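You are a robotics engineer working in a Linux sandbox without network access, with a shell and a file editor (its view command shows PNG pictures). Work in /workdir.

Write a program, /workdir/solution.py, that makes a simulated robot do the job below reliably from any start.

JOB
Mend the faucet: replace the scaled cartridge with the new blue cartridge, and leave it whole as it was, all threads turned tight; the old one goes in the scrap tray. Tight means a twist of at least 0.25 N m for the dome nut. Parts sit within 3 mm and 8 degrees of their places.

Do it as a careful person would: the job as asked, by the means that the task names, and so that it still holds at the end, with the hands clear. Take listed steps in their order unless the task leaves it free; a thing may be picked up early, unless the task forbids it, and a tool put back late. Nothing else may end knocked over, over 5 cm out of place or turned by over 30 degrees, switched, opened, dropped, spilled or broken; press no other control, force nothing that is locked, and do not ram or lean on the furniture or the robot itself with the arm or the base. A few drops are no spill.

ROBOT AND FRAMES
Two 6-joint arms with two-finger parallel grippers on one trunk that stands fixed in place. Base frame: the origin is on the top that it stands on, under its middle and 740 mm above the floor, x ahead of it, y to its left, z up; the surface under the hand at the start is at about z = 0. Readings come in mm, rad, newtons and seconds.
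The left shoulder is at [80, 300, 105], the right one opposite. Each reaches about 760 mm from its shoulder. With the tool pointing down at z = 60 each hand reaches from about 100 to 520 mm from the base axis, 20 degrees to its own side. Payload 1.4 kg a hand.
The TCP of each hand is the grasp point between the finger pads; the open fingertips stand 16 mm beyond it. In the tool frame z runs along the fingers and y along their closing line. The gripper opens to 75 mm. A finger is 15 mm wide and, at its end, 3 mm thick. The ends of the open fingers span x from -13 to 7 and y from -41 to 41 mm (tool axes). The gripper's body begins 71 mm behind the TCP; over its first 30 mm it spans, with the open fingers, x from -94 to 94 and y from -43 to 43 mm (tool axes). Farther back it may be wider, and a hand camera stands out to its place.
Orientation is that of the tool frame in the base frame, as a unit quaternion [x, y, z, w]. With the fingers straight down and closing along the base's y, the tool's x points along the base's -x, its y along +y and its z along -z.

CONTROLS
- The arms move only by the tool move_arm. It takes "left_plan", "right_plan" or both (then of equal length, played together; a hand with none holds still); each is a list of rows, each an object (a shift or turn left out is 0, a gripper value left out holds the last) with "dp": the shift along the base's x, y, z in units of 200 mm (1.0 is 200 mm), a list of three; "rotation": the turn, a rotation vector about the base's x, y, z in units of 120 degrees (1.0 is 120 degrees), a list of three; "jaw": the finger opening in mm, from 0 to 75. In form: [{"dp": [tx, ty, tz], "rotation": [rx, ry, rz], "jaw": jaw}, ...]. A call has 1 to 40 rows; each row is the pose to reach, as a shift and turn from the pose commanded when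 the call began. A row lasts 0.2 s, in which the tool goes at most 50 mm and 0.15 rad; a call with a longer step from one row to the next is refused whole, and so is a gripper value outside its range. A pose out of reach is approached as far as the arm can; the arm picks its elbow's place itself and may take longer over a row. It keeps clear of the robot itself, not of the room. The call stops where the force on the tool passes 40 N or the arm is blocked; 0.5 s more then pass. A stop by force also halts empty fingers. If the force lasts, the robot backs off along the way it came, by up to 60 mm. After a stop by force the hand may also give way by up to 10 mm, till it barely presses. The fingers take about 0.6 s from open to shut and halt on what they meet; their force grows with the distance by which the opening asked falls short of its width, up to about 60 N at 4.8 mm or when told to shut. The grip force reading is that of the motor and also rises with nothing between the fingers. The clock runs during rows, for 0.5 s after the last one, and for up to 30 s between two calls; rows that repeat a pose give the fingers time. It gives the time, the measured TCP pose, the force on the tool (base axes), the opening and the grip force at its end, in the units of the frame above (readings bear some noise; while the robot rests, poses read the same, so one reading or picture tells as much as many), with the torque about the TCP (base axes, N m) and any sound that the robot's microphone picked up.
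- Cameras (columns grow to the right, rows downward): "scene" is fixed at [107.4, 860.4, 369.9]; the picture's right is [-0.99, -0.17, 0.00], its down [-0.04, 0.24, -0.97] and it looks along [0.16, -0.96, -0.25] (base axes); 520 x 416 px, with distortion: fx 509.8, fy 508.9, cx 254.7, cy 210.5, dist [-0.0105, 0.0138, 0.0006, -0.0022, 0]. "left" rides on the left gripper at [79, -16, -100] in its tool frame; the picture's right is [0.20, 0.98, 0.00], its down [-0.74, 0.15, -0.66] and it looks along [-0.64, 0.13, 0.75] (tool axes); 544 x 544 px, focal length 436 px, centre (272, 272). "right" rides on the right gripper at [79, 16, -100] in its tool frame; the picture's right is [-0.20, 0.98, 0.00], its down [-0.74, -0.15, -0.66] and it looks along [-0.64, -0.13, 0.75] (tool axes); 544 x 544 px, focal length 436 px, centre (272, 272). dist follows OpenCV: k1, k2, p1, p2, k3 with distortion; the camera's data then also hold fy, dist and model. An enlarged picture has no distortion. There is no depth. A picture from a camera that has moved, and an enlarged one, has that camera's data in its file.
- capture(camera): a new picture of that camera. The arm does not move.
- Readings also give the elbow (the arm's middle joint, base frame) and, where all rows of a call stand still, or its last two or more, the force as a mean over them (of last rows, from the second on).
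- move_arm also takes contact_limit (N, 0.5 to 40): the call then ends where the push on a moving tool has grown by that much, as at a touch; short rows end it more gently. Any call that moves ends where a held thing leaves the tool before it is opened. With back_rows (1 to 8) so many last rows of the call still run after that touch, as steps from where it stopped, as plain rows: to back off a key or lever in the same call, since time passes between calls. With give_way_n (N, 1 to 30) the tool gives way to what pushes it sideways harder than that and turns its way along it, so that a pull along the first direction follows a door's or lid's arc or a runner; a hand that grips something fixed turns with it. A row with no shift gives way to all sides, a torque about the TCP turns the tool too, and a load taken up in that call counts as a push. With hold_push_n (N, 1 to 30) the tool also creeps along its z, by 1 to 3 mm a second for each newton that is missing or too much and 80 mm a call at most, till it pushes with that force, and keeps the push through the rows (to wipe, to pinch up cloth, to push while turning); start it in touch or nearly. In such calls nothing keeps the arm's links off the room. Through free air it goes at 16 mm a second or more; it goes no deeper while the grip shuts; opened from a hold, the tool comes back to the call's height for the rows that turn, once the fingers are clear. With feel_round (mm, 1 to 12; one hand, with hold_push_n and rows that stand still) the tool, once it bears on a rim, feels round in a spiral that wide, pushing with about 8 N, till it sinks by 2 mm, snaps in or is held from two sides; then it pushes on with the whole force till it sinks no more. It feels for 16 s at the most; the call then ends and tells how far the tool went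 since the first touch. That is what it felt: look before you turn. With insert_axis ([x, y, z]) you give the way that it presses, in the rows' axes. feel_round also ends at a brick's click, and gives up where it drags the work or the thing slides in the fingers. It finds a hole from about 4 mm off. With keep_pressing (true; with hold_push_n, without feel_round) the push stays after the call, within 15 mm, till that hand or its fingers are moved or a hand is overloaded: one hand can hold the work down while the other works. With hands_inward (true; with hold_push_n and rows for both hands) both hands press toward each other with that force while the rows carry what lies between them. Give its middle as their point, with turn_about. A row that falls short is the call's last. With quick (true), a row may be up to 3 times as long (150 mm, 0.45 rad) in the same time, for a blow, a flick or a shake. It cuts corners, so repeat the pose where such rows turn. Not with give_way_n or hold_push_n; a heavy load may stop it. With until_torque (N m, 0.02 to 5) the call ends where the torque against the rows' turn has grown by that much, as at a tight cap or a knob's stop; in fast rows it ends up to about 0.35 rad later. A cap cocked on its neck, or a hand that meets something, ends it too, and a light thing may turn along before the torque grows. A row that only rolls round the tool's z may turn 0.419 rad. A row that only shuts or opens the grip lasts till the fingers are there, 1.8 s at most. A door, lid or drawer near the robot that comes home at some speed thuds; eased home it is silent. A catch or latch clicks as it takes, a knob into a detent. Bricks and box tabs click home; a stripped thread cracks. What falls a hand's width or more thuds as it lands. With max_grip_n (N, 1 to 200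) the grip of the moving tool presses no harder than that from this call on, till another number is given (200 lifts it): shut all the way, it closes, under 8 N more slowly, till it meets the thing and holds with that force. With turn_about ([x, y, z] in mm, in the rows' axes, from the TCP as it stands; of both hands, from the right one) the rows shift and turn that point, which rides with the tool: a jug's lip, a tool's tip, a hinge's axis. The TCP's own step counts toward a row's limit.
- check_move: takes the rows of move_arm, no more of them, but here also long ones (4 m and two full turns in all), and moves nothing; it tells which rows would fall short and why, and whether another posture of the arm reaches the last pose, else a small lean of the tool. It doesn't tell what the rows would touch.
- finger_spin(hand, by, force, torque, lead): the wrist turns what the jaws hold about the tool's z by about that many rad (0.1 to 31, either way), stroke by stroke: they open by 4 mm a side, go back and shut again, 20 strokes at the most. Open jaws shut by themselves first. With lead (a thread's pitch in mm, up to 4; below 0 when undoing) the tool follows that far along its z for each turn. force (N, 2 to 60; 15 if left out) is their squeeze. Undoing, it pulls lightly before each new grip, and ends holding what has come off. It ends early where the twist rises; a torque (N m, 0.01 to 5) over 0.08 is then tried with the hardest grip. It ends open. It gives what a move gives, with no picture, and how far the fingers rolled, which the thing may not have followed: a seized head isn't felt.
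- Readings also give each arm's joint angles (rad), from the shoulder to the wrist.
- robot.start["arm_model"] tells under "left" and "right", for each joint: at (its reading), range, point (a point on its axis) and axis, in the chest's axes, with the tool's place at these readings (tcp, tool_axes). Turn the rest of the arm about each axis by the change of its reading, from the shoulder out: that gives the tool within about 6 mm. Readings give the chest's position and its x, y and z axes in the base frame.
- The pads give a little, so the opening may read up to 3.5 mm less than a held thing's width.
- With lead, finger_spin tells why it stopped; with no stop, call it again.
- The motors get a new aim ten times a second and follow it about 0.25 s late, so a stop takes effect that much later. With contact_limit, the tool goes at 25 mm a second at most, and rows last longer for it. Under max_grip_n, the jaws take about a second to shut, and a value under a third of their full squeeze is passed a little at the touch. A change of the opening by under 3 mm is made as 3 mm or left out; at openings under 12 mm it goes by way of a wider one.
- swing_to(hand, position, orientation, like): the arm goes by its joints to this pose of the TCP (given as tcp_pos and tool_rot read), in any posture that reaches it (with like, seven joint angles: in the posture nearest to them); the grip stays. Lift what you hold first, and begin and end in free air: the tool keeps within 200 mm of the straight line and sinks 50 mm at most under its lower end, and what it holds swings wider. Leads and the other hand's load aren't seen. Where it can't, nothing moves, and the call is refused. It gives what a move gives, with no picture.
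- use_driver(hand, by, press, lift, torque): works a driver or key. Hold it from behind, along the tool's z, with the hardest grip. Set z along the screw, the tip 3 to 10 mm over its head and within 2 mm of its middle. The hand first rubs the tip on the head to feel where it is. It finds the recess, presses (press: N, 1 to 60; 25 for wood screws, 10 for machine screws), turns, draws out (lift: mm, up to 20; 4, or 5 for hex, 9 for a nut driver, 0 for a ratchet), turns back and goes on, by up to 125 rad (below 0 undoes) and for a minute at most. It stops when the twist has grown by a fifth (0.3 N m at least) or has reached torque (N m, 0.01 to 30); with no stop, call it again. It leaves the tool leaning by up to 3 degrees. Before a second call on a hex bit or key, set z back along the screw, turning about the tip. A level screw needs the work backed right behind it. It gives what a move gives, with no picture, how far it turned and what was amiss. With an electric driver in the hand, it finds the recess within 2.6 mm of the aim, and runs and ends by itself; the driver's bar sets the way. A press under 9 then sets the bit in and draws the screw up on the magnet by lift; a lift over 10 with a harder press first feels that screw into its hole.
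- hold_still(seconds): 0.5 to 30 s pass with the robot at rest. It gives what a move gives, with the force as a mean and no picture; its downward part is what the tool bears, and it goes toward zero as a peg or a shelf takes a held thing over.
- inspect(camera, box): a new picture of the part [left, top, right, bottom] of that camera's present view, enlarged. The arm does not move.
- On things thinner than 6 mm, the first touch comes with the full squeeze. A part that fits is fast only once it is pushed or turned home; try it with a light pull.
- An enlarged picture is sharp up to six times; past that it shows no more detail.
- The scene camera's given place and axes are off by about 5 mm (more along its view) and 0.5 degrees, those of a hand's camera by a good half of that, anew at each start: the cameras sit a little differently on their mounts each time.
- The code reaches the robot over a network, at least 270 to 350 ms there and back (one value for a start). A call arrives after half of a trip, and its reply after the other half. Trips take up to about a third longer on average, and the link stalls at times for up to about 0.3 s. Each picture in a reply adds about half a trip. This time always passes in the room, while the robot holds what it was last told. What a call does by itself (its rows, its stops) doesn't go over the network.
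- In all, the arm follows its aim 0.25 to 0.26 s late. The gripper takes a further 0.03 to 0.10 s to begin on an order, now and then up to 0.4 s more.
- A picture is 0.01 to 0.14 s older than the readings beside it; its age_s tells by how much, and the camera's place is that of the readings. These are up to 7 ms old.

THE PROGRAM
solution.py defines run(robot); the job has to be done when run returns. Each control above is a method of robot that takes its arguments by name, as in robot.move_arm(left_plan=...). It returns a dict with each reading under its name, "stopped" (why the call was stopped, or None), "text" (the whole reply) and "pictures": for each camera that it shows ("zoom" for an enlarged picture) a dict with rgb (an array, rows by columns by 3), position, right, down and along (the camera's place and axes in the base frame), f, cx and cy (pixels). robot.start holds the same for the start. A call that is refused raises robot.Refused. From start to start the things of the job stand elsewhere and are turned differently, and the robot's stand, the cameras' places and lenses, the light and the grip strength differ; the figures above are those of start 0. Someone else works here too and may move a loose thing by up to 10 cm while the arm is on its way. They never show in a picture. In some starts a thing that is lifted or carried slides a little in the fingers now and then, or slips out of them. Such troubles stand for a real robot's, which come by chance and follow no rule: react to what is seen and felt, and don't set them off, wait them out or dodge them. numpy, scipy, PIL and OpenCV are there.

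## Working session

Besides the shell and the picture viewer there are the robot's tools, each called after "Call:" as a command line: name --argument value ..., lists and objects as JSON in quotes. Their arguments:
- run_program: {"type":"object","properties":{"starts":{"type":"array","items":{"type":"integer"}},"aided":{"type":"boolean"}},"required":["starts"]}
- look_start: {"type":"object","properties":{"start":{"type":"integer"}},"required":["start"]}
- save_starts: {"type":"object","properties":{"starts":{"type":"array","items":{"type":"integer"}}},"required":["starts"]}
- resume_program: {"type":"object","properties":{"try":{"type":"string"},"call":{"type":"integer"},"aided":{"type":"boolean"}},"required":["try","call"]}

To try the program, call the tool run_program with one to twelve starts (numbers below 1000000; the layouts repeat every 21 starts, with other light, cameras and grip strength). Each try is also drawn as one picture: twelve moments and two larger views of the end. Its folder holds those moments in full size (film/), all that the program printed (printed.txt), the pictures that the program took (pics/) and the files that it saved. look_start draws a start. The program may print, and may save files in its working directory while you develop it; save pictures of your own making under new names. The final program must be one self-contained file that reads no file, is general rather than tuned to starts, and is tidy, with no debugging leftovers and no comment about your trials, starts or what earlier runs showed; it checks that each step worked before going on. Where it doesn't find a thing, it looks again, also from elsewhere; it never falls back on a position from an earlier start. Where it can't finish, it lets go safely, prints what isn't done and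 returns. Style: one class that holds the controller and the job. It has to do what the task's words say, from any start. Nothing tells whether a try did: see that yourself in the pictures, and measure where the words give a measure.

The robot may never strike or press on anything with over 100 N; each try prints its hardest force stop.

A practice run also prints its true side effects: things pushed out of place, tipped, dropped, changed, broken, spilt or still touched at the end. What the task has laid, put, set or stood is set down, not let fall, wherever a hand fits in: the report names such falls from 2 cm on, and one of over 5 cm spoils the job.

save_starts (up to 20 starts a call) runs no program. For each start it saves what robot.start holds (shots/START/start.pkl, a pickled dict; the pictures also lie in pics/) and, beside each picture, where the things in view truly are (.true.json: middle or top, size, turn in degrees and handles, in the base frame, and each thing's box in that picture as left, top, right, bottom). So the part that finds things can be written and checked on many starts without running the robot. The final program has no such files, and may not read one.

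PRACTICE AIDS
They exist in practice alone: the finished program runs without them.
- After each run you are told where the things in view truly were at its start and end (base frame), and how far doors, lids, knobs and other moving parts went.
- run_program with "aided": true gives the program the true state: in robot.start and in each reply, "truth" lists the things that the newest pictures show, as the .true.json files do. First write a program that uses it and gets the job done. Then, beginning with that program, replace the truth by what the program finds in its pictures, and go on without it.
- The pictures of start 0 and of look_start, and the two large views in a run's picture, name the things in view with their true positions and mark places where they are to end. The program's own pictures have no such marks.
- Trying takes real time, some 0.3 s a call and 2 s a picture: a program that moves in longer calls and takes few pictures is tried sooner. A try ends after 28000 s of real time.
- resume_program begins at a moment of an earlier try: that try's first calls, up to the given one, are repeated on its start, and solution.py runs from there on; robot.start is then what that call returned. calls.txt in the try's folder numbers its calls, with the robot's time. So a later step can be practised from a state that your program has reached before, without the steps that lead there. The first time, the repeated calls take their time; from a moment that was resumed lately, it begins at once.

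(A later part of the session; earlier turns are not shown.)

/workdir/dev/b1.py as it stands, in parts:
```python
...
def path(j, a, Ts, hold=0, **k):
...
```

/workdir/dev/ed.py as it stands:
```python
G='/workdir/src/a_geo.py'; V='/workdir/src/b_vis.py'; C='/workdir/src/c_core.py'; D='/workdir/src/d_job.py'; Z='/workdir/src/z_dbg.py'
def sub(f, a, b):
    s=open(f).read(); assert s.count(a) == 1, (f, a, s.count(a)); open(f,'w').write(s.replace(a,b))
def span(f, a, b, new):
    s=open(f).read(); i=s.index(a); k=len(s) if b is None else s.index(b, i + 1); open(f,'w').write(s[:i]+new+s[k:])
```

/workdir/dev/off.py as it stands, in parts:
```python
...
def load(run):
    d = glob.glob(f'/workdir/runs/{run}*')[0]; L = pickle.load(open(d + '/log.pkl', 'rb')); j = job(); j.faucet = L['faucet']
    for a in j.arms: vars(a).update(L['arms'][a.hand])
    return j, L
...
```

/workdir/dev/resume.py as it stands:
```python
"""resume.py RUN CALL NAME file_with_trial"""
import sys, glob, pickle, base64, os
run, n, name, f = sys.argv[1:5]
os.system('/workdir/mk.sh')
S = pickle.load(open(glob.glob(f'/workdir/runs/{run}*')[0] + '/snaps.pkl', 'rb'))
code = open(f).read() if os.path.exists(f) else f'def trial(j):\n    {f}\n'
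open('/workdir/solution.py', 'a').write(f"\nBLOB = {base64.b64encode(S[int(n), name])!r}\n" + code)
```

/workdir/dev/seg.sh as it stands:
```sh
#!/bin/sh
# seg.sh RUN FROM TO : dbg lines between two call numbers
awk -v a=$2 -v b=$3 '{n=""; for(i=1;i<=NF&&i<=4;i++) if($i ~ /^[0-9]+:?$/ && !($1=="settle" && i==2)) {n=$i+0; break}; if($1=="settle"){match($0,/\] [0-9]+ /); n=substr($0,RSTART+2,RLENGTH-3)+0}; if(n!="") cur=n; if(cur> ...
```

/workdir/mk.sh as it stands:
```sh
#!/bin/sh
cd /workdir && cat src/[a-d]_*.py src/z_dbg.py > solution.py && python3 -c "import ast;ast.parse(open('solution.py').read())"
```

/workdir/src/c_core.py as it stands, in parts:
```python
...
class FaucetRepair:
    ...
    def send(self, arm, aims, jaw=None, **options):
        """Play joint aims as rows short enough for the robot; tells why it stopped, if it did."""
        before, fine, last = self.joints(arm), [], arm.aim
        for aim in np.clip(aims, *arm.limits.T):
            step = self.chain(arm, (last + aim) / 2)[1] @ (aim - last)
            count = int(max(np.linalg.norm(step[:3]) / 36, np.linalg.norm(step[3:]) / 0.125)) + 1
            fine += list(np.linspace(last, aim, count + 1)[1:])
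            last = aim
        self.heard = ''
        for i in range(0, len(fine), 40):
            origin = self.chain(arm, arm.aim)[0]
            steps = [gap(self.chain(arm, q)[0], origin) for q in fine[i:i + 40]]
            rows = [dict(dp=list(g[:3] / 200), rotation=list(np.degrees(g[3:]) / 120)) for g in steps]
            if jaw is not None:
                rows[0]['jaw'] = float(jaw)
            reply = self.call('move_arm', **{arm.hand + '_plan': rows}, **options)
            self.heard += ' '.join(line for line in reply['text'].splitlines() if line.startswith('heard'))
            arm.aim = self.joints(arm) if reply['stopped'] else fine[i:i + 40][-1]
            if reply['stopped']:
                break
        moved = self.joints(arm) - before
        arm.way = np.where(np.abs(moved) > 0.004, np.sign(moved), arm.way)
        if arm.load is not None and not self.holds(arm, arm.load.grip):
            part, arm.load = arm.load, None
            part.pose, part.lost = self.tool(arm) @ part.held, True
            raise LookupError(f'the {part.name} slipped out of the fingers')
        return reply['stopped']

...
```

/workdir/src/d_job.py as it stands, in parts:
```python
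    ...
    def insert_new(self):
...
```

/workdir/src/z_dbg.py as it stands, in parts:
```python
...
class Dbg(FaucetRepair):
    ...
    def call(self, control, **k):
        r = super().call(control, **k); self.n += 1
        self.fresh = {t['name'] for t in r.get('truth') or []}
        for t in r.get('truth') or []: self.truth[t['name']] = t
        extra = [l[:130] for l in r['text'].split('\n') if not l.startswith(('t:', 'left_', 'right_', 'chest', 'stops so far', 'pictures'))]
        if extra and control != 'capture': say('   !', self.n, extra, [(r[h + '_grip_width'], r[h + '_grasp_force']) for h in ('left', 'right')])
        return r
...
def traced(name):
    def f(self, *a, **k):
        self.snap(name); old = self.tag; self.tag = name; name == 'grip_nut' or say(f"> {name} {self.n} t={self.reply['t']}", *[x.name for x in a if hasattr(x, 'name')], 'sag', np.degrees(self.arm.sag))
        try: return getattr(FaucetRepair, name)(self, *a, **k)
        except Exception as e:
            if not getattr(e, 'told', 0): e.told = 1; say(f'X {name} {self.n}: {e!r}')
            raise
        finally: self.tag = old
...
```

```bash
cd /workdir && grep -n "^   !\|^>\|^X" runs/034_start5/dbg.txt | sed -E 's/ +/ /g' | cut -c1-230
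```

```text
1:> survey 0 t=0.0 sag [0. 0. 0. 0. 0. 0.]
2: ! 2 ["left joints allow a turn about the tool's z of: [2.269, -2.269]"] [(0.0, 42.4), (75.1, 0.1)]
3: ! 4 ["right joints allow a turn about the tool's z of: [2.269, -2.269]"] [(0.0, 42.2), (0.0, 42.0)]
4: ! 5 ["left joints allow a turn about the tool's z of: [4.363, 0.0]"] [(0.0, 42.5), (0.0, 41.6)]
5: ! 7 ["right joints allow a turn about the tool's z of: [0.349, -4.014]"] [(0.0, 42.6), (0.0, 41.9)]
6: ! 9 ["left joints allow a turn about the tool's z of: [4.363, -0.175]"] [(0.0, 42.6), (0.0, 41.5)]
7: ! 11 ["right joints allow a turn about the tool's z of: [0.0, -4.363]"] [(0.0, 42.8), (0.0, 41.8)]
8: ! 13 ["left joints allow a turn about the tool's z of: [4.363, 0.0]"] [(0.0, 42.0), (0.0, 41.5)]
10: ! 15 ["right joints allow a turn about the tool's z of: [2.269, -2.094]"] [(0.0, 42.1), (0.0, 41.3)]
11: ! 16 ["left joints allow a turn about the tool's z of: [4.014, -0.349]"] [(0.0, 42.4), (0.0, 41.6)]
13: ! 18 ["left joints allow a turn about the tool's z of: [0.175, -4.189]"] [(0.0, 42.3), (0.0, 41.7)]
15: ! 20 ["left joints allow a turn about the tool's z of: [1.571, -2.793]"] [(0.0, 42.2), (0.0, 42.0)]
17: ! 22 ["left joints allow a turn about the tool's z of: [3.142, -1.222]"] [(0.0, 42.3), (0.0, 41.9)]
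19: ! 24 ["left joints allow a turn about the tool's z of: [3.84, -0.349]"] [(0.0, 42.5), (0.0, 41.5)]
20: ! 26 ["left joints allow a turn about the tool's z of: [4.014, -0.175]"] [(0.0, 42.0), (0.0, 42.1)]
22: ! 28 ["left joints allow a turn about the tool's z of: [4.363, 0.0]"] [(0.0, 42.6), (0.0, 41.9)]
23: ! 30 ["left joints allow a turn about the tool's z of: [4.363, -0.175]"] [(0.0, 42.6), (0.0, 41.5)]
25: ! 32 ["left joints allow a turn about the tool's z of: [1.745, -0.349]"] [(0.0, 41.6), (0.0, 41.9)]
26: ! 34 ["left joints allow a turn about the tool's z of: [4.189, 0.0]"] [(0.0, 42.2), (0.0, 41.8)]
27: ! 36 ["left joints allow a turn about the tool's z of: [0.175, -4.014]"] [(0.0, 42.0), (0.0, 41.6)]
28:> remove_lever 37 t=85.5 sag [ 0.1 0.2 -0.4 -0.1 0.1 0. ]
29:> room_for 37 t=85.5 lever sag [ 0.1 0.2 -0.4 -0.1 0.1 0. ]
30: ! 38 ["left joints allow a turn about the tool's z of: [0.349, -4.189]"] [(0.0, 42.6), (0.0, 41.2)]
31:> take_from_seat 39 t=89.4 lever sag [ 0.1 0.3 -0.4 0.1 0. 0. ]
32: ! 40 ["left joints allow a turn about the tool's z of: [3.491, -0.698]"] [(65.9, 0.0), (0.0, 41.5)]
34: ! 42 ["left joints allow a turn about the tool's z of: [3.316, -0.873]"] [(65.9, 0.1), (0.0, 41.4)]
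36: ! 44 ["left joints allow a turn about the tool's z of: [3.316, -0.873]"] [(65.9, 0.0), (0.0, 41.8)]
37: ! 45 ["left joints allow a turn about the tool's z of: [3.491, -0.698]"] [(65.9, 0.0), (0.0, 41.1)]
39: ! 46 ["left joints allow a turn about the tool's z of: [3.491, -0.698]"] [(43.7, 59.0), (0.0, 41.7)]
40: ! 47 ["left joints allow a turn about the tool's z of: [3.316, -0.873]", 'heard: pop'] [(43.7, 59.1), (0.0, 41.7)]
42: ! 48 ["left joints allow a turn about the tool's z of: [3.491, -0.873]"] [(43.7, 58.9), (0.0, 41.5)]
43:> set_down 48 t=110.5 sag [-0.1 -0.2 -0.3 0. 0. -0.1]
44: ! 49 ["left joints allow a turn about the tool's z of: [2.618, -1.571]", 'heard: thud', 'stopped in row 9 (left hand): the held thing left the tool; the commanded pose is now the measured one'] [(0.0, 43.2), (0.0, 41.4)]
45:X set_down 49: LookupError('the lever slipped out of the fingers')
46:> recover 49 t=113.2 sag [-0.1 -0.2 -0.3 0. 0. -0.1]
47: ! 50 ["left joints allow a turn about the tool's z of: [2.618, -1.571]"] [(69.9, 0.0), (0.0, 42.0)]
48: ! 51 ["left joints allow a turn about the tool's z of: [2.618, -1.571]"] [(69.9, 0.1), (0.0, 41.8)]
49:> locate 52 t=118.1 lever sag [-0.1 0. -0.5 0.2 0. -0.1]
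50: ! 53 ["left joints allow a turn about the tool's z of: [0.0, -4.363]"] [(69.9, 0.0), (0.0, 41.9)]
52: ! 55 ["left joints allow a turn about the tool's z of: [4.014, -0.524]"] [(69.9, 0.2), (0.0, 41.6)]
53: ! 56 ["left joints allow a turn about the tool's z of: [4.189, -0.349]"] [(69.9, 0.2), (0.0, 41.6)]
55: ! 58 ["left joints allow a turn about the tool's z of: [0.0, -4.363]"] [(69.9, 0.0), (0.0, 41.7)]
56: ! 59 ["left joints allow a turn about the tool's z of: [0.0, -4.363]"] [(69.9, 0.1), (0.0, 42.2)]
58: ! 61 ["left joints allow a turn about the tool's z of: [4.189, -0.175]"] [(69.9, 0.0), (0.0, 41.9)]
59: ! 62 ["left joints allow a turn about the tool's z of: [4.189, -0.175]"] [(69.9, 0.1), (0.0, 41.9)]
61: ! 64 ["left joints allow a turn about the tool's z of: [4.014, -0.349]"] [(69.9, 0.1), (0.0, 41.7)]
63: ! 66 ["left joints allow a turn about the tool's z of: [4.014, -0.175]"] [(69.9, 0.0), (0.0, 41.8)]
65: ! 68 ["left joints allow a turn about the tool's z of: [4.363, -0.175]"] [(69.9, 0.0), (0.0, 42.1)]
67: ! 70 ["left joints allow a turn about the tool's z of: [4.014, -0.175]"] [(69.9, 0.0), (0.0, 42.0)]
69:> remove_lever 71 t=188.3 sag [ 0. -0.3 -0.1 -0.3 0. -0. ]
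70:> remove_nut 71 t=188.3 sag [ 0. -0.3 -0.1 -0.3 0. -0. ]
71:> room_for 71 t=188.3 dome nut sag [ 0. -0.3 -0.1 -0.3 0. -0. ]
72: ! 72 ["left joints allow a turn about the tool's z of: [4.189, 0.0]"] [(69.9, 0.1), (0.0, 42.3)]
73:> unscrew 73 t=195.8 sag [ 0.1 -0.2 -0.1 -0.2 0. 0.1]
74: ! 74 ["left joints allow a turn about the tool's z of: [2.094, -2.094]"] [(69.9, 0.1), (0.0, 41.5)]
75: ! 75 ["left joints allow a turn about the tool's z of: [2.094, -2.094]"] [(69.9, 0.2), (0.0, 42.0)]
77: ! 77 ["left joints allow a turn about the tool's z of: [2.094, -2.094]"] [(69.9, 0.1), (0.0, 41.9)]
78: ! 78 ["left joints allow a turn about the tool's z of: [3.665, -0.524]"] [(69.9, 0.1), (0.0, 41.5)]
81: ! 80 ["left joints allow a turn about the tool's z of: [0.524, -3.665]"] [(69.9, 0.0), (0.0, 41.5)]
84: ! 82 ["left joints allow a turn about the tool's z of: [0.524, -3.665]"] [(69.9, 0.0), (0.0, 41.5)]
85: ! 83 ["left joints allow a turn about the tool's z of: [0.524, -3.665]"] [(69.9, 0.1), (0.0, 41.4)]
86: ! 84 ["left joints allow a turn about the tool's z of: [0.524, -3.665]"] [(69.9, 0.1), (0.0, 41.8)]
87: ! 85 ["left joints allow a turn about the tool's z of: [0.524, -3.665]"] [(69.9, 0.0), (0.0, 42.3)]
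88: ! 86 ["left joints allow a turn about the tool's z of: [0.524, -3.665]"] [(69.9, 0.0), (0.0, 41.3)]
89: ! 87 ["left joints allow a turn about the tool's z of: [0.524, -3.665]"] [(69.9, 0.1), (0.0, 41.7)]
91: ! 88 ["left joints allow a turn about the tool's z of: [0.524, -3.665]"] [(48.6, 59.1), (0.0, 41.8)]
92: ! 89 ["left joints allow a turn about the tool's z of: [3.665, -0.524]"] [(48.6, 57.7), (0.0, 41.7)]
94: ! 90 ["left joints allow a turn about the tool's z of: [3.665, -0.524]"] [(70.5, 0.1), (0.0, 41.8)]
95: ! 91 ["left joints allow a turn about the tool's z of: [0.524, -3.665]"] [(70.5, 0.0), (0.0, 41.9)]
97: ! 92 ["left joints allow a turn about the tool's z of: [0.524, -3.665]"] [(48.1, 58.3), (0.0, 41.3)]
98: ! 93 ["left joints allow a turn about the tool's z of: [3.665, -0.524]"] [(47.8, 56.6), (0.0, 42.0)]
100: ! 94 ["left joints allow a turn about the tool's z of: [3.665, -0.524]"] [(69.7, 0.0), (0.0, 41.7)]
101: ! 95 ["left joints allow a turn about the tool's z of: [0.524, -3.665]"] [(69.7, 0.1), (0.0, 41.6)]
103: ! 96 ["left joints allow a turn about the tool's z of: [0.524, -3.665]"] [(47.5, 58.8), (0.0, 41.9)]
104: ! 97 ["left joints allow a turn about the tool's z of: [3.665, -0.524]"] [(47.5, 58.7), (0.0, 41.8)]
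106: ! 98 ["left joints allow a turn about the tool's z of: [3.665, -0.524]"] [(69.7, 0.0), (0.0, 41.9)]
107: ! 99 ["left joints allow a turn about the tool's z of: [0.524, -3.665]"] [(69.7, 0.2), (0.0, 41.5)]
109: ! 100 ["left joints allow a turn about the tool's z of: [0.524, -3.665]"] [(47.8, 58.4), (0.0, 41.7)]
110: ! 101 ["left joints allow a turn about the tool's z of: [3.665, -0.524]"] [(47.8, 57.5), (0.0, 42.4)]
112: ! 102 ["left joints allow a turn about the tool's z of: [3.665, -0.524]"] [(69.7, 0.2), (0.0, 41.7)]
113: ! 103 ["left joints allow a turn about the tool's z of: [0.524, -3.665]"] [(69.7, 0.1), (0.0, 41.7)]
115: ! 104 ["left joints allow a turn about the tool's z of: [0.524, -3.665]"] [(48.1, 58.8), (0.0, 41.4)]
116: ! 105 ["left joints allow a turn about the tool's z of: [3.665, -0.524]"] [(47.8, 56.8), (0.0, 42.0)]
118: ! 106 ["left joints allow a turn about the tool's z of: [3.665, -0.524]"] [(47.8, 57.2), (0.0, 41.5)]
120: ! 107 ["left joints allow a turn about the tool's z of: [3.665, -0.524]"] [(47.8, 57.5), (0.0, 42.3)]
122: ! 108 ["left joints allow a turn about the tool's z of: [3.665, -0.524]"] [(69.7, 0.0), (0.0, 41.2)]
123: ! 109 ["left joints allow a turn about the tool's z of: [0.524, -3.665]"] [(69.7, 0.0), (0.0, 41.3)]
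125: ! 110 ["left joints allow a turn about the tool's z of: [0.524, -3.665]"] [(48.3, 59.1), (0.0, 41.9)]
126: ! 111 ["left joints allow a turn about the tool's z of: [3.665, -0.524]"] [(47.8, 56.2), (0.0, 41.4)]
128: ! 112 ["left joints allow a turn about the tool's z of: [3.665, -0.524]"] [(47.8, 56.6), (0.0, 41.5)]
130: ! 113 ["left joints allow a turn about the tool's z of: [3.665, -0.524]"] [(47.8, 56.1), (0.0, 42.1)]
131: ! 114 ["left joints allow a turn about the tool's z of: [3.665, -0.524]"] [(47.8, 55.9), (0.0, 41.9)]
132: ! 115 ["left joints allow a turn about the tool's z of: [3.665, -0.524]"] [(47.8, 56.7), (0.0, 41.9)]
133:> set_down 115 t=334.9 sag [-0.1 -0.4 0. -0.2 -0.1 -0.1]
134: ! 116 ["left joints allow a turn about the tool's z of: [2.094, -2.094]"] [(47.8, 56.4), (0.0, 41.9)]
136: ! 118 ["left joints allow a turn about the tool's z of: [2.094, -2.094]"] [(47.8, 56.2), (0.0, 41.9)]
137: ! 119 ["left joints allow a turn about the tool's z of: [2.094, -2.094]"] [(47.8, 55.9), (0.0, 41.9)]
139: ! 120 ["left joints allow a turn about the tool's z of: [2.094, -2.094]"] [(47.8, 56.0), (0.0, 41.9)]
140: ! 121 ["left joints allow a turn about the tool's z of: [2.094, -2.094]"] [(69.7, 0.1), (0.0, 42.0)]
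141: ! 122 ["left joints allow a turn about the tool's z of: [2.094, -2.094]"] [(69.7, 0.1), (0.0, 41.7)]
142: ! 123 ["left joints allow a turn about the tool's z of: [2.094, -2.094]"] [(69.7, 0.0), (0.0, 41.6)]
143:> scrap_old 123 t=351.3 sag [-0.2 -0.5 -0.1 0.1 -0.1 -0.2]
144:> locate 123 t=351.3 scrap tray sag [-0.2 -0.5 -0.1 0.1 -0.1 -0.2]
145: ! 124 ["left joints allow a turn about the tool's z of: [4.014, -0.175]"] [(69.7, 0.1), (0.0, 42.1)]
147:> take_from_seat 125 t=357.5 old cartridge sag [-0.2 -0.3 -0.1 -0.1 -0.1 -0.1]
148: ! 126 ["left joints allow a turn about the tool's z of: [3.491, -0.873]"] [(39.7, 0.0), (0.0, 41.1)]
150: ! 128 ["left joints allow a turn about the tool's z of: [3.316, -0.873]"] [(39.7, 0.1), (0.0, 42.2)]
152: ! 130 ["left joints allow a turn about the tool's z of: [3.316, -0.873]"] [(39.7, 0.1), (0.0, 41.8)]
153: ! 131 ["left joints allow a turn about the tool's z of: [3.316, -0.873]"] [(39.7, 0.1), (0.0, 41.7)]
155: ! 132 ["left joints allow a turn about the tool's z of: [3.316, -0.873]"] [(8.1, 59.0), (0.0, 42.3)]
156: ! 133 ["left joints allow a turn about the tool's z of: [3.316, -0.873]"] [(8.1, 59.1), (0.0, 41.6)]
158: ! 134 ["left joints allow a turn about the tool's z of: [3.316, -0.873]"] [(8.1, 59.0), (0.0, 42.3)]
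159: ! 135 ["left joints allow a turn about the tool's z of: [2.618, -1.571]"] [(8.1, 58.2), (0.0, 41.8)]
161:> set_down 136 t=380.1 sag [ 0. -0.8 -0. -0.3 0. -0.1]
162: ! 137 ["left joints allow a turn about the tool's z of: [2.618, -1.571]"] [(8.1, 59.1), (0.0, 41.8)]
164: ! 139 ["left joints allow a turn about the tool's z of: [2.618, -1.571]"] [(8.1, 58.9), (0.0, 41.8)]
165: ! 140 ["left joints allow a turn about the tool's z of: [2.618, -1.396]"] [(8.1, 59.1), (0.0, 41.9)]
166: ! 141 ["left joints allow a turn about the tool's z of: [2.618, -1.571]"] [(8.1, 59.4), (0.0, 42.2)]
167: ! 142 ["left joints allow a turn about the tool's z of: [2.618, -1.396]"] [(8.1, 59.0), (0.0, 41.6)]
168: ! 143 ["left joints allow a turn about the tool's z of: [2.618, -1.571]"] [(8.1, 59.2), (0.0, 41.5)]
170: ! 144 ["left joints allow a turn about the tool's z of: [2.618, -1.571]"] [(8.1, 58.8), (0.0, 42.2)]
172: ! 145 ["left joints allow a turn about the tool's z of: [2.618, -1.571]"] [(8.1, 59.1), (0.0, 41.5)]
173: ! 146 ["left joints allow a turn about the tool's z of: [2.618, -1.571]"] [(40.0, 0.0), (0.0, 41.5)]
174: ! 147 ["left joints allow a turn about the tool's z of: [2.618, -1.396]"] [(40.0, 0.0), (0.0, 42.1)]
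175: ! 148 ["left joints allow a turn about the tool's z of: [2.618, -1.571]"] [(40.0, 0.1), (0.0, 41.7)]
176:> locate 148 t=400.0 old cartridge sag [ 0. 0.1 0.4 -0.4 -0. 0. ]
177: ! 149 ["left joints allow a turn about the tool's z of: [0.0, -0.349]"] [(40.0, 0.1), (0.0, 41.7)]
179: ! 151 ["left joints allow a turn about the tool's z of: [2.967, -1.047]"] [(40.0, 0.1), (0.0, 41.8)]
181: ! 153 ["left joints allow a turn about the tool's z of: [0.349, -3.665]"] [(40.0, 0.0), (0.0, 41.9)]
183:> insert_new 154 t=424.9 sag [-0. 0.3 0. -0.2 0.1 -0.1]
184:> fetch 154 t=424.9 new cartridge sag [-0. 0.3 0. -0.2 0.1 -0.1]
185:> locate 154 t=424.9 new cartridge sag [-0. 0.3 0. -0.2 0.1 -0.1]
186: ! 155 ["left joints allow a turn about the tool's z of: [0.175, -4.189]"] [(40.0, 0.0), (0.0, 42.2)]
188: ! 157 ["left joints allow a turn about the tool's z of: [1.745, -2.618]"] [(40.0, 0.0), (0.0, 41.6)]
190: ! 159 ["left joints allow a turn about the tool's z of: [2.967, -1.396]"] [(40.0, 0.1), (0.0, 42.0)]
192:> pick_up 160 t=442.5 new cartridge sag [ 0. -0. 0. -0.2 0.1 0.1]
193: ! 161 ["left joints allow a turn about the tool's z of: [2.618, -1.92]"] [(40.0, 0.0), (0.0, 41.6)]
195: ! 163 ["left joints allow a turn about the tool's z of: [2.443, -1.92]"] [(40.0, 0.0), (0.0, 41.8)]
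197: ! 165 ["left joints allow a turn about the tool's z of: [2.443, -1.92]"] [(40.0, 0.0), (0.0, 41.3)]
198: ! 166 ["left joints allow a turn about the tool's z of: [2.443, -1.92]"] [(40.0, 0.0), (0.0, 41.5)]
199: ! 167 ["left joints allow a turn about the tool's z of: [2.443, -1.92]"] [(40.0, 0.1), (0.0, 41.7)]
201: ! 168 ["left joints allow a turn about the tool's z of: [2.443, -1.92]"] [(7.8, 59.1), (0.0, 41.9)]
203: ! 170 ["left joints allow a turn about the tool's z of: [2.443, -1.92]"] [(7.8, 59.6), (0.0, 41.8)]
204: ! 171 ["left joints allow a turn about the tool's z of: [1.571, -2.618]"] [(7.8, 59.5), (0.0, 43.1)]
205: ! 172 ["left joints allow a turn about the tool's z of: [1.571, -2.618]"] [(7.8, 59.1), (0.0, 42.0)]
206: ! 173 ["left joints allow a turn about the tool's z of: [1.571, -2.618]"] [(7.8, 59.1), (0.0, 41.4)]
207: ! 174 ["left joints allow a turn about the tool's z of: [1.571, -2.618]"] [(7.8, 58.6), (0.0, 42.0)]
210:> enter 175 t=468.2 sag [ 0.1 -0.1 -0. -0.3 -0.1 -0.1]
211: ! 176 ["left joints allow a turn about the tool's z of: [1.571, -2.618]"] [(7.8, 59.5), (0.0, 41.9)]
212: ! 177 ["left joints allow a turn about the tool's z of: [1.571, -2.618]"] [(7.8, 59.0), (0.0, 41.4)]
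213: ! 178 ["left joints allow a turn about the tool's z of: [1.571, -2.618]"] [(7.8, 58.8), (0.0, 41.9)]
216: ! 180 ["left joints allow a turn about the tool's z of: [1.571, -2.618]"] [(7.8, 59.4), (0.0, 42.4)]
217: ! 181 ["left joints allow a turn about the tool's z of: [1.571, -2.618]"] [(7.8, 59.2), (0.0, 42.2)]
218: ! 182 ["left joints allow a turn about the tool's z of: [1.571, -2.618]"] [(7.8, 59.1), (0.0, 41.9)]
219: ! 183 ["left joints allow a turn about the tool's z of: [1.571, -2.618]"] [(7.8, 59.2), (0.0, 41.5)]
221: ! 184 ["left joints allow a turn about the tool's z of: [1.571, -2.618]"] [(7.8, 59.1), (0.0, 42.3)]
223: ! 185 ["left joints allow a turn about the tool's z of: [1.571, -2.618]"] [(7.8, 58.7), (0.0, 41.2)]
225: ! 186 ["left joints allow a turn about the tool's z of: [1.571, -2.618]"] [(7.8, 59.1), (0.0, 41.8)]
227: ! 187 ["left joints allow a turn about the tool's z of: [1.571, -2.618]"] [(7.8, 59.3), (0.0, 42.1)]
228: ! 188 ["left joints allow a turn about the tool's z of: [1.571, -2.618]"] [(40.0, 0.0), (0.0, 42.0)]
229: ! 189 ["left joints allow a turn about the tool's z of: [1.571, -2.618]"] [(40.0, 0.2), (0.0, 42.1)]
232:> refit_nut 190 t=491.1 sag [-0.1 -0.1 -0. -0.3 -0.3 -0.2]
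233:> fetch 190 t=491.1 dome nut sag [-0.1 -0.1 -0. -0.3 -0.3 -0.2]
234:> locate 190 t=491.1 dome nut sag [-0.1 -0.1 -0. -0.3 -0.3 -0.2]
235: ! 191 ["left joints allow a turn about the tool's z of: [4.189, 0.0]"] [(40.0, 0.0), (0.0, 42.1)]
237:> pick_up 192 t=498.2 dome nut sag [-0.1 -0.1 0.1 -0.2 -0.3 0. ]
238: ! 193 ["left joints allow a turn about the tool's z of: [2.094, -2.094]"] [(69.9, 0.1), (0.0, 42.5)]
240: ! 195 ["left joints allow a turn about the tool's z of: [2.094, -2.094]"] [(69.9, 0.1), (0.0, 41.4)]
242:X pick_up 196: LookupError('the dome nut is not where it was')
243:> recover 196 t=507.3 sag [-0.1 -0. 0. -0.3 -0.3 -0.1]
244: ! 197 ["left joints allow a turn about the tool's z of: [2.094, -2.094]"] [(69.9, 0.1), (0.0, 41.4)]
245: ! 198 ["left joints allow a turn about the tool's z of: [2.094, -2.094]"] [(69.9, 0.1), (0.0, 42.3)]
246:> locate 199 t=512.5 lever sag [-0.1 -0. -0.1 -0.1 -0.3 -0.1]
247: ! 200 ["left joints allow a turn about the tool's z of: [4.189, -0.175]"] [(69.9, 0.2), (0.0, 41.9)]
249: ! 202 ["left joints allow a turn about the tool's z of: [0.349, -3.84]"] [(69.9, 0.2), (0.0, 41.3)]
251:> refit_nut 203 t=532.4 sag [-0. 0. -0.1 -0.1 -0.3 0. ]
252:> fetch 203 t=532.4 dome nut sag [-0. 0. -0.1 -0.1 -0.3 0. ]
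253:> locate 203 t=532.4 dome nut sag [-0. 0. -0.1 -0.1 -0.3 0. ]
254: ! 204 ["left joints allow a turn about the tool's z of: [0.175, -4.189]"] [(69.9, 0.1), (0.0, 41.9)]
256: ! 206 ["left joints allow a turn about the tool's z of: [0.698, -3.491]"] [(69.9, 0.0), (0.0, 41.5)]
258:> pick_up 207 t=541.9 dome nut sag [-0.1 0.2 -0.2 -0.1 -0.3 0.1]
259: ! 208 ["left joints allow a turn about the tool's z of: [2.094, -2.094]"] [(69.9, 0.1), (0.0, 41.7)]
261: ! 210 ["left joints allow a turn about the tool's z of: [2.094, -2.094]"] [(69.9, 0.0), (0.0, 42.3)]
263: ! 212 ["left joints allow a turn about the tool's z of: [2.094, -2.094]"] [(69.9, 0.0), (0.0, 41.9)]
265: ! 213 ["left joints allow a turn about the tool's z of: [2.094, -2.094]"] [(48.9, 58.2), (0.0, 41.9)]
267: ! 215 ["left joints allow a turn about the tool's z of: [2.094, -2.094]"] [(48.9, 58.5), (0.0, 41.6)]
268:> start_thread 215 t=557.0 sag [-0. -0.1 -0.1 0. -0.2 0.1]
269: ! 216 ["left joints allow a turn about the tool's z of: [3.665, -0.524]"] [(48.9, 59.3), (0.0, 41.5)]
270: ! 217 ["left joints allow a turn about the tool's z of: [3.665, -0.524]"] [(48.9, 58.8), (0.0, 42.2)]
271: ! 218 ["left joints allow a turn about the tool's z of: [0.524, -0.524]"] [(48.9, 59.1), (0.0, 41.3)]
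272: ! 219 ["left joints allow a turn about the tool's z of: [3.665, -0.524]"] [(48.9, 58.9), (0.0, 42.0)]
275: ! 221 ["left joints allow a turn about the tool's z of: [3.665, -0.524]"] [(48.9, 58.6), (0.0, 41.1)]
276: ! 222 ["left joints allow a turn about the tool's z of: [3.665, -0.524]"] [(48.9, 58.8), (0.0, 41.9)]
277: ! 223 ["left joints allow a turn about the tool's z of: [3.665, -0.524]"] [(48.9, 58.4), (0.0, 41.2)]
278: ! 224 ["left joints allow a turn about the tool's z of: [3.665, -0.524]"] [(48.9, 58.7), (0.0, 42.3)]
281:> hook_on 225 t=574.2 sag [-0.1 -0. -0. -0. -0.2 0.1]
282: ! 226 ["left joints allow a turn about the tool's z of: [3.316, -1.047]"] [(48.9, 58.8), (0.0, 41.7)]
283: ! 227 ["left joints allow a turn about the tool's z of: [3.316, -0.873]"] [(48.9, 58.8), (0.0, 42.1)]
284: ! 228 ["left joints allow a turn about the tool's z of: [3.316, -0.873]"] [(48.9, 59.1), (0.0, 41.8)]
286: ! 229 ["left joints allow a turn about the tool's z of: [3.491, -0.698]"] [(48.9, 58.9), (0.0, 41.8)]
288: ! 230 ["left joints allow a turn about the tool's z of: [3.665, -0.524]"] [(48.6, 57.3), (0.0, 41.7)]
290: ! 231 ["left joints allow a turn about the tool's z of: [3.665, -0.524]"] [(48.6, 57.8), (0.0, 42.1)]
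292: ! 232 ["left joints allow a turn about the tool's z of: [0.524, -3.665]"] [(48.6, 57.0), (0.0, 41.7)]
294: ! 233 ["left joints allow a turn about the tool's z of: [0.524, -3.665]"] [(48.6, 57.6), (0.0, 42.1)]
295: ! 234 ["left joints allow a turn about the tool's z of: [0.524, -3.665]"] [(69.4, 0.0), (0.0, 42.3)]
296:> tighten 234 t=598.3 sag [-0.1 -0.2 -0.1 0. -0.2 0. ]
297: ! 235 ["left joints allow a turn about the tool's z of: [3.665, -0.524]"] [(69.4, 0.0), (0.0, 41.8)]
299: ! 236 ["left joints allow a turn about the tool's z of: [3.665, -0.524]"] [(48.1, 58.3), (0.0, 41.6)]
300: ! 237 ["left joints allow a turn about the tool's z of: [0.524, -3.665]"] [(47.8, 56.6), (0.0, 41.8)]
302: ! 238 ["left joints allow a turn about the tool's z of: [0.524, -3.665]"] [(69.7, 0.1), (0.0, 41.6)]
303: ! 239 ["left joints allow a turn about the tool's z of: [3.665, -0.524]"] [(69.7, 0.1), (0.0, 41.4)]
305: ! 240 ["left joints allow a turn about the tool's z of: [3.665, -0.524]"] [(47.8, 59.1), (0.0, 42.0)]
306: ! 241 ["left joints allow a turn about the tool's z of: [0.524, -3.665]"] [(47.5, 58.6), (0.0, 41.4)]
308: ! 242 ["left joints allow a turn about the tool's z of: [0.524, -3.665]"] [(69.7, 0.0), (0.0, 41.9)]
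309: ! 243 ["left joints allow a turn about the tool's z of: [3.665, -0.524]"] [(69.7, 0.1), (0.0, 42.2)]
311: ! 244 ["left joints allow a turn about the tool's z of: [3.665, -0.524]"] [(47.8, 58.7), (0.0, 41.7)]
312: ! 245 ["left joints allow a turn about the tool's z of: [0.524, -3.665]"] [(47.8, 57.4), (0.0, 41.8)]
314: ! 246 ["left joints allow a turn about the tool's z of: [0.524, -3.665]"] [(69.7, 0.1), (0.0, 41.5)]
315: ! 247 ["left joints allow a turn about the tool's z of: [3.665, -0.524]"] [(69.7, 0.2), (0.0, 42.2)]
317: ! 248 ["left joints allow a turn about the tool's z of: [3.665, -0.524]"] [(48.1, 59.1), (0.0, 42.0)]
318: ! 249 ["left joints allow a turn about the tool's z of: [0.524, -3.665]"] [(47.8, 57.3), (0.0, 41.5)]
320: ! 250 ["left joints allow a turn about the tool's z of: [0.524, -3.665]"] [(69.7, 0.1), (0.0, 41.9)]
321: ! 251 ["left joints allow a turn about the tool's z of: [3.665, -0.524]"] [(69.7, 0.0), (0.0, 41.6)]
323: ! 252 ["left joints allow a turn about the tool's z of: [3.665, -0.524]"] [(48.1, 58.6), (0.0, 41.9)]
324: ! 253 ["left joints allow a turn about the tool's z of: [0.524, -3.665]"] [(47.8, 56.8), (0.0, 42.5)]
326: ! 254 ["left joints allow a turn about the tool's z of: [0.524, -3.665]"] [(69.7, 0.2), (0.0, 41.8)]
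327: ! 255 ["left joints allow a turn about the tool's z of: [3.665, -0.524]"] [(69.7, 0.1), (0.0, 41.5)]
329: ! 256 ["left joints allow a turn about the tool's z of: [3.665, -0.524]"] [(48.1, 59.0), (0.0, 41.2)]
330: ! 257 ["left joints allow a turn about the tool's z of: [3.665, -0.524]", 'stopped in row 4 (left hand): the torque grew by the amount asked; the commanded pose is now the measured one'] [(47.8, 57.6), (0.0, 42.7)]
332: ! 258 ["left joints allow a turn about the tool's z of: [3.491, -0.698]"] [(47.8, 58.1), (0.0, 41.5)]
334: ! 259 ["left joints allow a turn about the tool's z of: [3.491, -0.698]"] [(47.8, 58.0), (0.0, 41.7)]
336: ! 260 ["left joints allow a turn about the tool's z of: [3.491, -0.698]"] [(47.8, 57.6), (0.0, 41.8)]
338: ! 261 ["left joints allow a turn about the tool's z of: [3.491, -0.873]"] [(47.8, 57.3), (0.0, 41.7)]
340: ! 262 ["left joints allow a turn about the tool's z of: [3.316, -0.873]"] [(47.8, 56.9), (0.0, 42.0)]
342: ! 263 ["left joints allow a turn about the tool's z of: [3.491, -0.698]"] [(47.5, 57.0), (0.0, 42.2)]
343: ! 264 ["left joints allow a turn about the tool's z of: [3.491, -0.698]"] [(69.7, 0.1), (0.0, 41.5)]
344: ! 265 ["left joints allow a turn about the tool's z of: [3.491, -0.698]"] [(69.7, 0.1), (0.0, 42.2)]
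345: ! 266 ["left joints allow a turn about the tool's z of: [3.491, -0.698]"] [(69.7, 0.1), (0.0, 41.5)]
348:> refit_lever 267 t=718.8 sag [-0.1 0. -0.5 0.2 -0.3 -0.2]
349:> fetch 267 t=718.8 lever sag [-0.1 0. -0.5 0.2 -0.3 -0.2]
350:> locate 267 t=718.8 lever sag [-0.1 0. -0.5 0.2 -0.3 -0.2]
351: ! 268 ["left joints allow a turn about the tool's z of: [4.189, -0.175]"] [(69.7, 0.1), (0.0, 42.0)]
353: ! 270 ["left joints allow a turn about the tool's z of: [2.618, -1.745]"] [(69.7, 0.0), (0.0, 41.9)]
355:> relay 271 t=733.7 lever sag [-0.1 0.2 -0.4 0.1 -0.4 -0.8]
356:X relay 271: RuntimeError('the lever lies where no hand can take it')
```

```bash
cd /workdir && cat > /tmp/e.py <<'EOF'
import sys; sys.path.insert(0,'/workdir/dev')
from ed import *
sub(Z, "'chest', 'stops so far', 'pictures'))]", "'chest', 'stops so far', 'pictures')) and 'joints allow' not in l]")
sub(Z, ", 'sag', np.degrees(self.arm.sag))", ", *(['SAG', np.degrees(self.arm.sag)] if np.abs(self.arm.sag).max() > 0.02 else []))")
EOF
python /tmp/e.py && cat > /tmp/s.py <<'EOF'
import sys; sys.path.insert(0,'/workdir/dev')
from off import *
import zlib
for run in sorted(glob.glob('/workdir/runs/031*')):
    S = pickle.load(open(run + '/snaps.pkl', 'rb')); out = []
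    for (n, name), b in S.items():
        d = pickle.loads(zlib.decompress(b)); out.append(f"{n}:{max(np.degrees(np.abs(a.sag)).max() for a in d['arms']):.1f}")
    print(run[-7:], ' '.join(dict.fromkeys(out)))
EOF
python /tmp/s.py; dev/seg.sh 034_start5 48 71 | grep -v "joints allow"; dev/seg.sh 034_start5 267 272 | grep -v "joints allow"
```

```text
_start1 0:0.0 45:0.2 47:0.2 56:0.2 65:0.4 67:0.4 75:0.2 79:0.2 83:0.2 87:0.2 91:0.2 97:0.2 103:0.4 104:0.4 107:0.2 111:0.2 124:0.5 134:0.4 146:0.5 152:0.6 154:0.4 169:0.4 182:0.4 186:0.4 190:0.4 193:0.4 197:0.4 201:0.4 215:0.4 225:0.4 231:0.4 237:0.6 243:0.5 244:0.4 252:0.4 254:0.4 262:0.4 272:0.4 281:0.4 282:0.4 286:0.4 292:0.4 296:0.4 300:0.4 304:0.4 319:0.5 321:0.6 334:1.1 335:1.1 343:1.2 345:1.0 360:1.2
_start3 0:0.0 122:0.3 125:0.5 134:0.3 142:0.3 144:0.3 152:0.3 158:0.3 164:0.3 170:0.3 174:0.3 180:0.3 186:0.3 195:0.3 198:0.3 210:0.5 220:0.4 229:0.4 232:0.3 245:0.3 258:0.3 260:0.3 264:0.3 267:0.3 273:0.3 281:0.5 291:0.3 300:0.3 301:0.3 305:0.3 309:0.3 313:0.3 317:0.3 321:0.3 332:0.3 334:0.5 347:1.4
_start5 0:0.0 37:0.3 39:0.3 46:0.2 54:0.2 56:0.3 64:0.3 68:0.3 74:0.2 78:0.2 82:0.2 88:0.2 94:0.2 103:0.3 105:0.5 118:0.3 126:0.3 132:0.3 134:0.3 161:3.4 180:3.3 182:3.6 198:3.6 208:4.1 214:4.4 220:4.8 226:5.1 227:5.4 250:8.9 256:8.6
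_start6 0:0.0 31:0.3 33:0.3 40:0.3 48:0.3 50:0.3 58:0.4 62:0.4 66:0.4 70:0.4 74:0.4 80:0.4 86:0.3 89:0.4
> set_down 48 t=110.5 sag [-0.1 -0.2 -0.3 0. 0. -0.1]
X set_down 49: LookupError('the lever slipped out of the fingers')
> recover 49 t=113.2 sag [-0.1 -0.2 -0.3 0. 0. -0.1]
 spot 54 lever False [(0, 0.0, 0, 0.36, 567), (0, 0.0, 0, 0.35, 563)] 
 spot 57 lever False [(44, 0.41, 0, 0.14, 3922), (24, 0.16, 0, 0.18, 1073)] 
 spot 60 lever False [(10, 0.12, 0, 0.06, -768)] 
 spot 63 lever False [(46, 0.3, 0, 0.14, 2331), (45, 0.25, 0, 0.13, 2339)] 
 spot 65 lever False [(0, 0.0, 0, 0.27, -18992)] 
 spot 67 lever False [(11, 0.07, 0, 0.3, -506)] 
 spot 69 lever True [(168, 0.85, 2, 0.01, 3668), (168, 0.85, 2, 0.01, 3667)] (([360.4, 253.8, 15.3]), 2, 'err [ 1.7 5.3 -11.5] tilt 176/180')
 spot 71 lever True [(180, 0.9, 2, 0.01, 5279), (179, 0.9, 2, 0.01, 5303)] (([358.2, 254. , 11.3]), 2, 'err [ 0.1 5.8 -14.6] tilt 177/180')
> remove_lever 71 t=188.3 sag [ 0. -0.3 -0.1 -0.3 0. -0. ]
> remove_nut 71 t=188.3 sag [ 0. -0.3 -0.1 -0.3 0. -0. ]
 sight 267 l True 313 0.70 [-0.7 -0.1 -0.4 -0.2 -0.1 0. ]
 home 267 dome nut True 137 0.58 [-0.7 -0.1 0.5 -0.1 0.1 -0.4] err [0. 0. 0.] yaw 0 tilt 0/0
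> refit_lever 267 t=718.8 sag [-0.1 0. -0.5 0.2 -0.3 -0.2]
 spot 269 lever True [(183, 0.92, 2, 0.02, 3230), (181, 0.91, 2, 0.02, 3192)] (([362. , 255.9, 11.7]), 2, 'err [ 4. 7.5 -14.3] tilt 177/180')
 spot 271 lever True [(183, 0.91, 2, 0.01, 6095)] (([364. , 252.2, 17.2]), 2, 'err [ 5.4 3.6 -9.4] tilt 178/180')
> relay 271 t=733.7 lever sag [-0.1 0.2 -0.4 0.1 -0.4 -0.8]
X relay 271: RuntimeError('the lever lies where no hand can take it')
Traceback (most recent call last):
 File "solution.py", line 1693, in run
 j.work() if BLOB is None else trial(j); print('END', j.n, j.reply['t'])
 ~~~~~~^^
 File "solution.py", line 1571, in work
 self.persist(step)
 ~~~~~~~~~~~~^^^^^^
 File "solution.py", line 1563, in persist
 return step()
 File "solution.py", line 1668, in f
 try: return getattr(FaucetRepair, name)(self, *a, **k)
 ~~~~~~~~~~~~~~~~~~~~~~~~~~~^^^^^^^^^^^^^^^
 File "solution.py", line 1526, in refit_lever
 self.fetch(lever, lambda arm: [(seat, 32)], [arm])
 ~~~~~~~~~~^^^^^^^^^^^^^^^^^^^^^^^^^^^^^^^^^^^^^^^^
 File "solution.py", line 1668, in f
 try: return getattr(FaucetRepair, name)(self, *a, **k)
 ~~~~~~~~~~~~~~~~~~~~~~~~~~~^^^^^^^^^^^^^^^
 File "solution.py", line 1223, in fetch
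 self.relay(part, lambda P: self.choose_grip(part, P, goals, arms), arms[0])
 ~~~~~~~~~~^^^^^^^^^^^^^^^^^^^^^^^^^^^^^^^^^^^^^^^^^^^^^^^^^^^^^^^^^^^^^^^^^
 File "solution.py", line 1668, in f
 try: return getattr(FaucetRepair, name)(self, *a, **k)
 ~~~~~~~~~~~~~~~~~~~~~~~~~~~^^^^^^^^^^^^^^^
 File "solution.py", line 1213, in relay
 raise RuntimeError(f'the {part.name} lies where no hand can take it')
RuntimeError: the lever lies where no hand can take it
```

View /workdir/runs/034_start5/film.png

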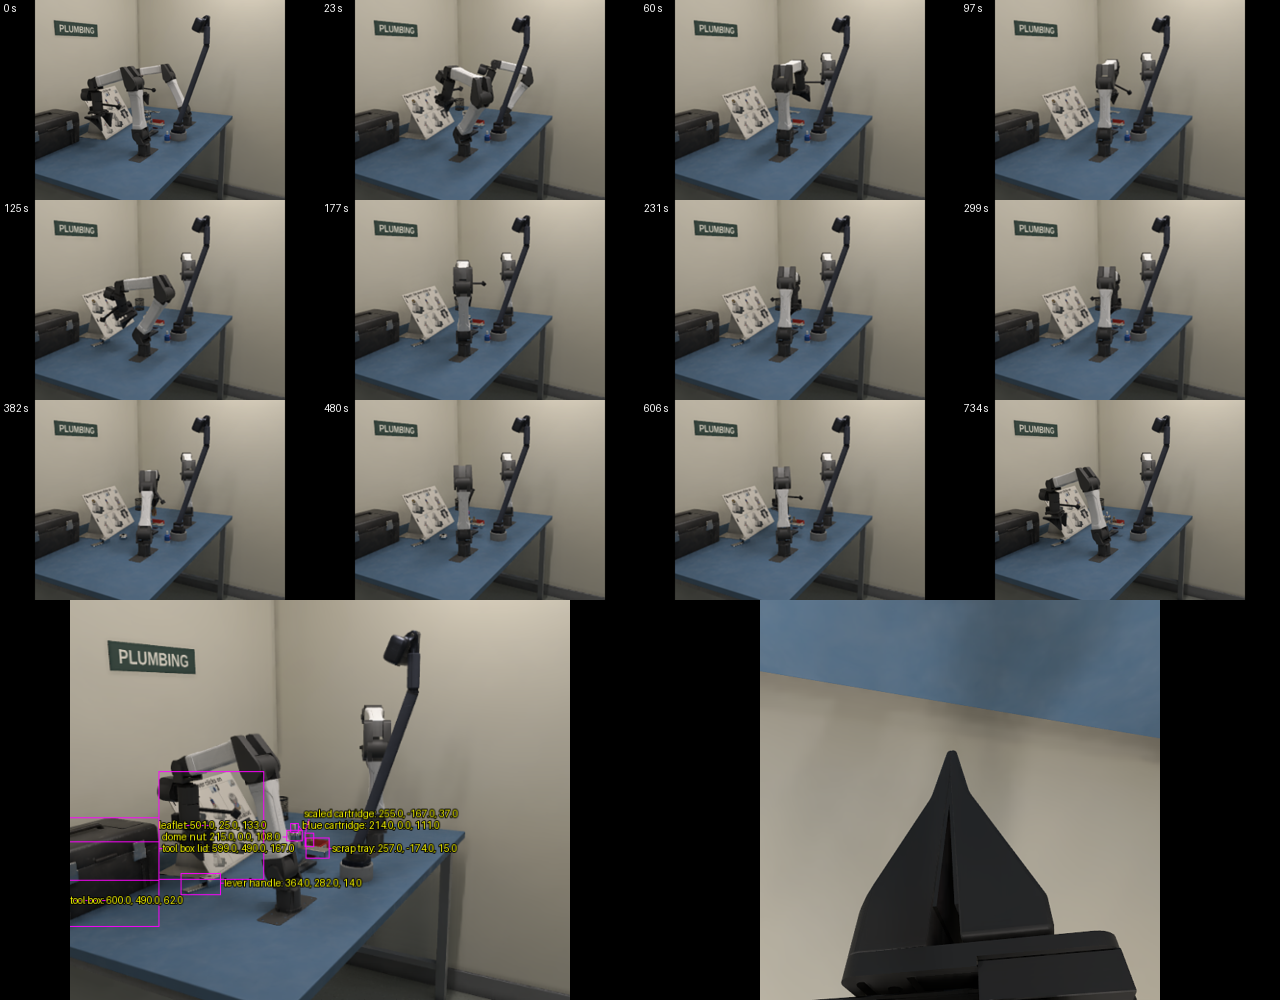

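```bash
cd /workdir && dev/seg.sh 031_start5 130 163 | head -40; sed -n 134,162p runs/031_start5/calls.txt | tr '\n' ';' | sed 's/move_arm/m/g; s/capture/c/g'; cat > /tmp/s.py <<'EOF'
import sys; sys.path.insert(0,'/workdir/dev')
from off import *
j, L = load('031_start5')
for k,(h,q0,path,q,aim,load_) in enumerate(L['steers']):
    d = np.degrees(path[-1]-q)
    if np.abs(d).max()>1.2 and k<110: print(k,h,load_,'goal',np.degrees(path[-1]),'miss',d, 'aim',np.degrees(aim))
EOF
python /tmp/s.py | head -12
```

```text
 spot 130 old cartridge True [(197, 0.95, 0, 0.06, 2586), (160, 0.96, 0, 0.07, 2562)] (([ 267.9, -178.7, 4.3]), 0, 'err [-0.6 -1.7 0.3] yaw -0 tilt 2/0')
 spot 132 old cartridge True [(194, 0.96, 0, 0.06, 4533), (191, 0.95, 0, 0.06, 4575)] (([ 266.7, -178.6, 5.8]), 0, 'err [-1.8 -1.6 1.8] yaw -1 tilt 3/0')
> insert_new 132 t=347.9
 spot 134 new cartridge True [(238, 0.96, 0, 0.07, 1197), (235, 0.96, 0, 0.07, 1155)] (([40.9, 72.7, -1.1]), 0, 'err [-0.3 0.4 -1.1] yaw -0 tilt 0/0')
> pick_up 134 t=356.8 new cartridge
 there 136 new cartridge True 207 0.87 m0.10 err [-0.8 -1.4 -0.6] yaw -1 tilt 0/0
 there 138 new cartridge True 216 0.90 m0.08 err [-1.8 -1.5 -0.2] yaw -1 tilt 0/0
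 settle 7 [ 3.6 -0. 16.8] 153 l tool [-180.5 78. 83.1] yaw 91 tilt 152.0 F [0. 0. 0.4] tz -0.02 w 40.2 g 0.1
 gauge 155 new cartridge True [(136, 0.62), (129, 0.59), (136, 0.61)] [ 0.6 -3.6 -0.9 0.5 -0.4 -0.9] err [-2.2 -0.6 -0.7] yaw -2 tilt 1/2
 gauge 161 new cartridge True [(162, 0.82)] [ 0.1 -0.1 -1.3 0.6 -0.9 -1.1] err [-2.1 0. 0.2] yaw -1 tilt 2/2
 sight 161 l False 15 0.83 [-1.2 0.5 0.1 -0.1 -0.3 0.2]
> enter 161 t=399.9
134 357.2 s c;135 363.6 s m;136 363.9 s c;137 366.5 s m;138 366.8 s c;139 368.7 s m;140 370.0 s m;141 371.6 s m;142 372.9 s m;143 374.0 s m;144 375.2 s m;145 376.9 s m;146 377.9 s m;147 379.6 s m;148 380.6 s m;149 382.3 s m;150 383.4 s m;151 384.5 s m;152 385.8 s m;153 387.2 s m;154 389.0 s m;155 389.3 s c;156 392.7 s m;157 395.3 s m;158 397.0 s m;159 398.3 s m;160 399.9 s m;161 400.3 s c;162 402.7 s m;21 left lever goal [ 26.1 -20.9 130.2  47.5  89.1  -1.1] miss [-0.7 -0.2  0.8 -1.2 -0.9 -1.8] aim [ 26.6 -21.1 130.5  46.7  89.4  -0.2]
32 left dome nut goal [38.2 21.  88.6 67.6 89.6 -0.2] miss [-0.5  0.2 -0.   0.4 -0.  -1.6] aim [38.8 21.3 89.4 66.7 90.3  0.8]
48 left None goal [69.8 15.8 71.5 65.4 89.9 48.9] miss [ 0.  -1.5  0.5 -0.6 -0.4  0.5] aim [69.8 15.4 72.2 64.8 91.  49.7]
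53 left None goal [100.6 -25.2 137.7  38.3  94.9  11.3] miss [-0.6  2.1  2.7 -5.1 -0.2  0. ] aim [100.4 -24.4 138.4  37.3  94.8  10.7]
54 left None goal [100.6 -25.2 137.7  38.3  94.9  11.3] miss [-0.   1.8  2.3 -4.7  0.2  0.2] aim [100.1 -24.  138.8  36.9  94.2  12.3]
55 left None goal [100.6 -25.2 137.7  38.3  94.9  11.3] miss [-1.   1.7  2.4 -4.8 -0.8  0.6] aim [100.1 -23.7 139.1  36.6  94.2  12.3]
56 left None goal [100.6 -25.2 137.7  38.3  94.9  11.3] miss [-0.8  1.5  2.4 -4.9 -1.3  1.3] aim [ 99.8 -23.4 139.4  36.2  93.9  12.6]
57 left None goal [100.6 -25.2 137.7  38.3  94.9  11.3] miss [-0.2  1.2  1.2 -4.1 -0.9  0.6] aim [ 99.4 -23.  139.8  35.9  93.6  12.9]
58 left None goal [100.6 -25.2 137.7  38.3  94.9  11.3] miss [ 1.7  0.2 -1.4 -2.7  0.4 -0.6] aim [ 99.4 -22.7 140.1  35.6  93.2  13.1]
59 left None goal [100.6 -25.2 137.7  38.3  94.9  11.3] miss [ 0.6  0.3 -1.2 -2.7 -0.4 -0.5] aim [ 99.7 -22.6 139.8  35.2  93.4  12.9]
60 left None goal [100.6 -25.2 137.7  38.3  94.9  11.3] miss [-0.3  2.2  2.1 -2.7 -1.5  1.2] aim [100.  -22.5 139.4  34.9  93.2  12.7]
61 left new cartridge goal [100.7 -26.5 119.2  56.6  96.3   9.8] miss [ 0.  -0.3  2.7 -2.  -0.6  1. ] aim [100.3 -23.5 119.2  54.3  95.1  10.4]
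```

```bash
cd /workdir && cat > /tmp/t.py <<'EOF'
def trial(j):
    j.insert_new()
EOF
python dev/resume.py 031_start5 132 insert_new /tmp/t.py
```

```text
(no output)
```

Call:
resume_program --try "031_start5" --call 132 --aided true

```text
start 5: the program ran to its end; ended at 466 s after 72 calls; force stops 0; side effects: none; picture: runs/035_start5/film.png
truly, at the start (base frame, mm): blue cartridge middle [33.0, 81.0, 33.0], turned -88.0 degrees; dome nut middle [215.0, 0.0, 108.0], turned -90.0 degrees; lever handle middle [182.0, 0.0, 138.0], turned -90.0 degrees; scrap tray middle [257.0, -174.0, 15.0], turned -88.0 degrees; leaflet middle [501.0, 25.0, 133.0], turned -81.0 degrees; pen pot middle [610.0, -550.0, 49.0], turned -90.0 degrees; tool box lid middle [599.0, 490.0, 167.0], turned to -0.0 degrees (shut 0.0, open 105.0); tool box middle [600.0, 490.0, 62.0], turned -90.0 degrees
truly, at the end (base frame, mm): blue cartridge middle [213.0, 0.0, 111.0], turned -90.0 degrees; dome nut middle [322.0, 98.0, 13.0], turned -143.0 degrees; lever handle middle [246.0, 213.0, 14.0], turned -118.0 degrees; scaled cartridge middle [254.0, -173.0, 37.0], turned -129.0 degrees; scrap top [257.0, -174.0, 4.0], turned -88.0 degrees; scrap tray middle [257.0, -174.0, 15.0], turned -88.0 degrees; leaflet middle [501.0, 25.0, 133.0], turned -81.0 degrees
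truly, parts that move: tool box lid turns from 0 (shut) to 105 (open) degrees: -0 at the start, -0 to -0 on the way, -0 at the end
END 204 465.8
```

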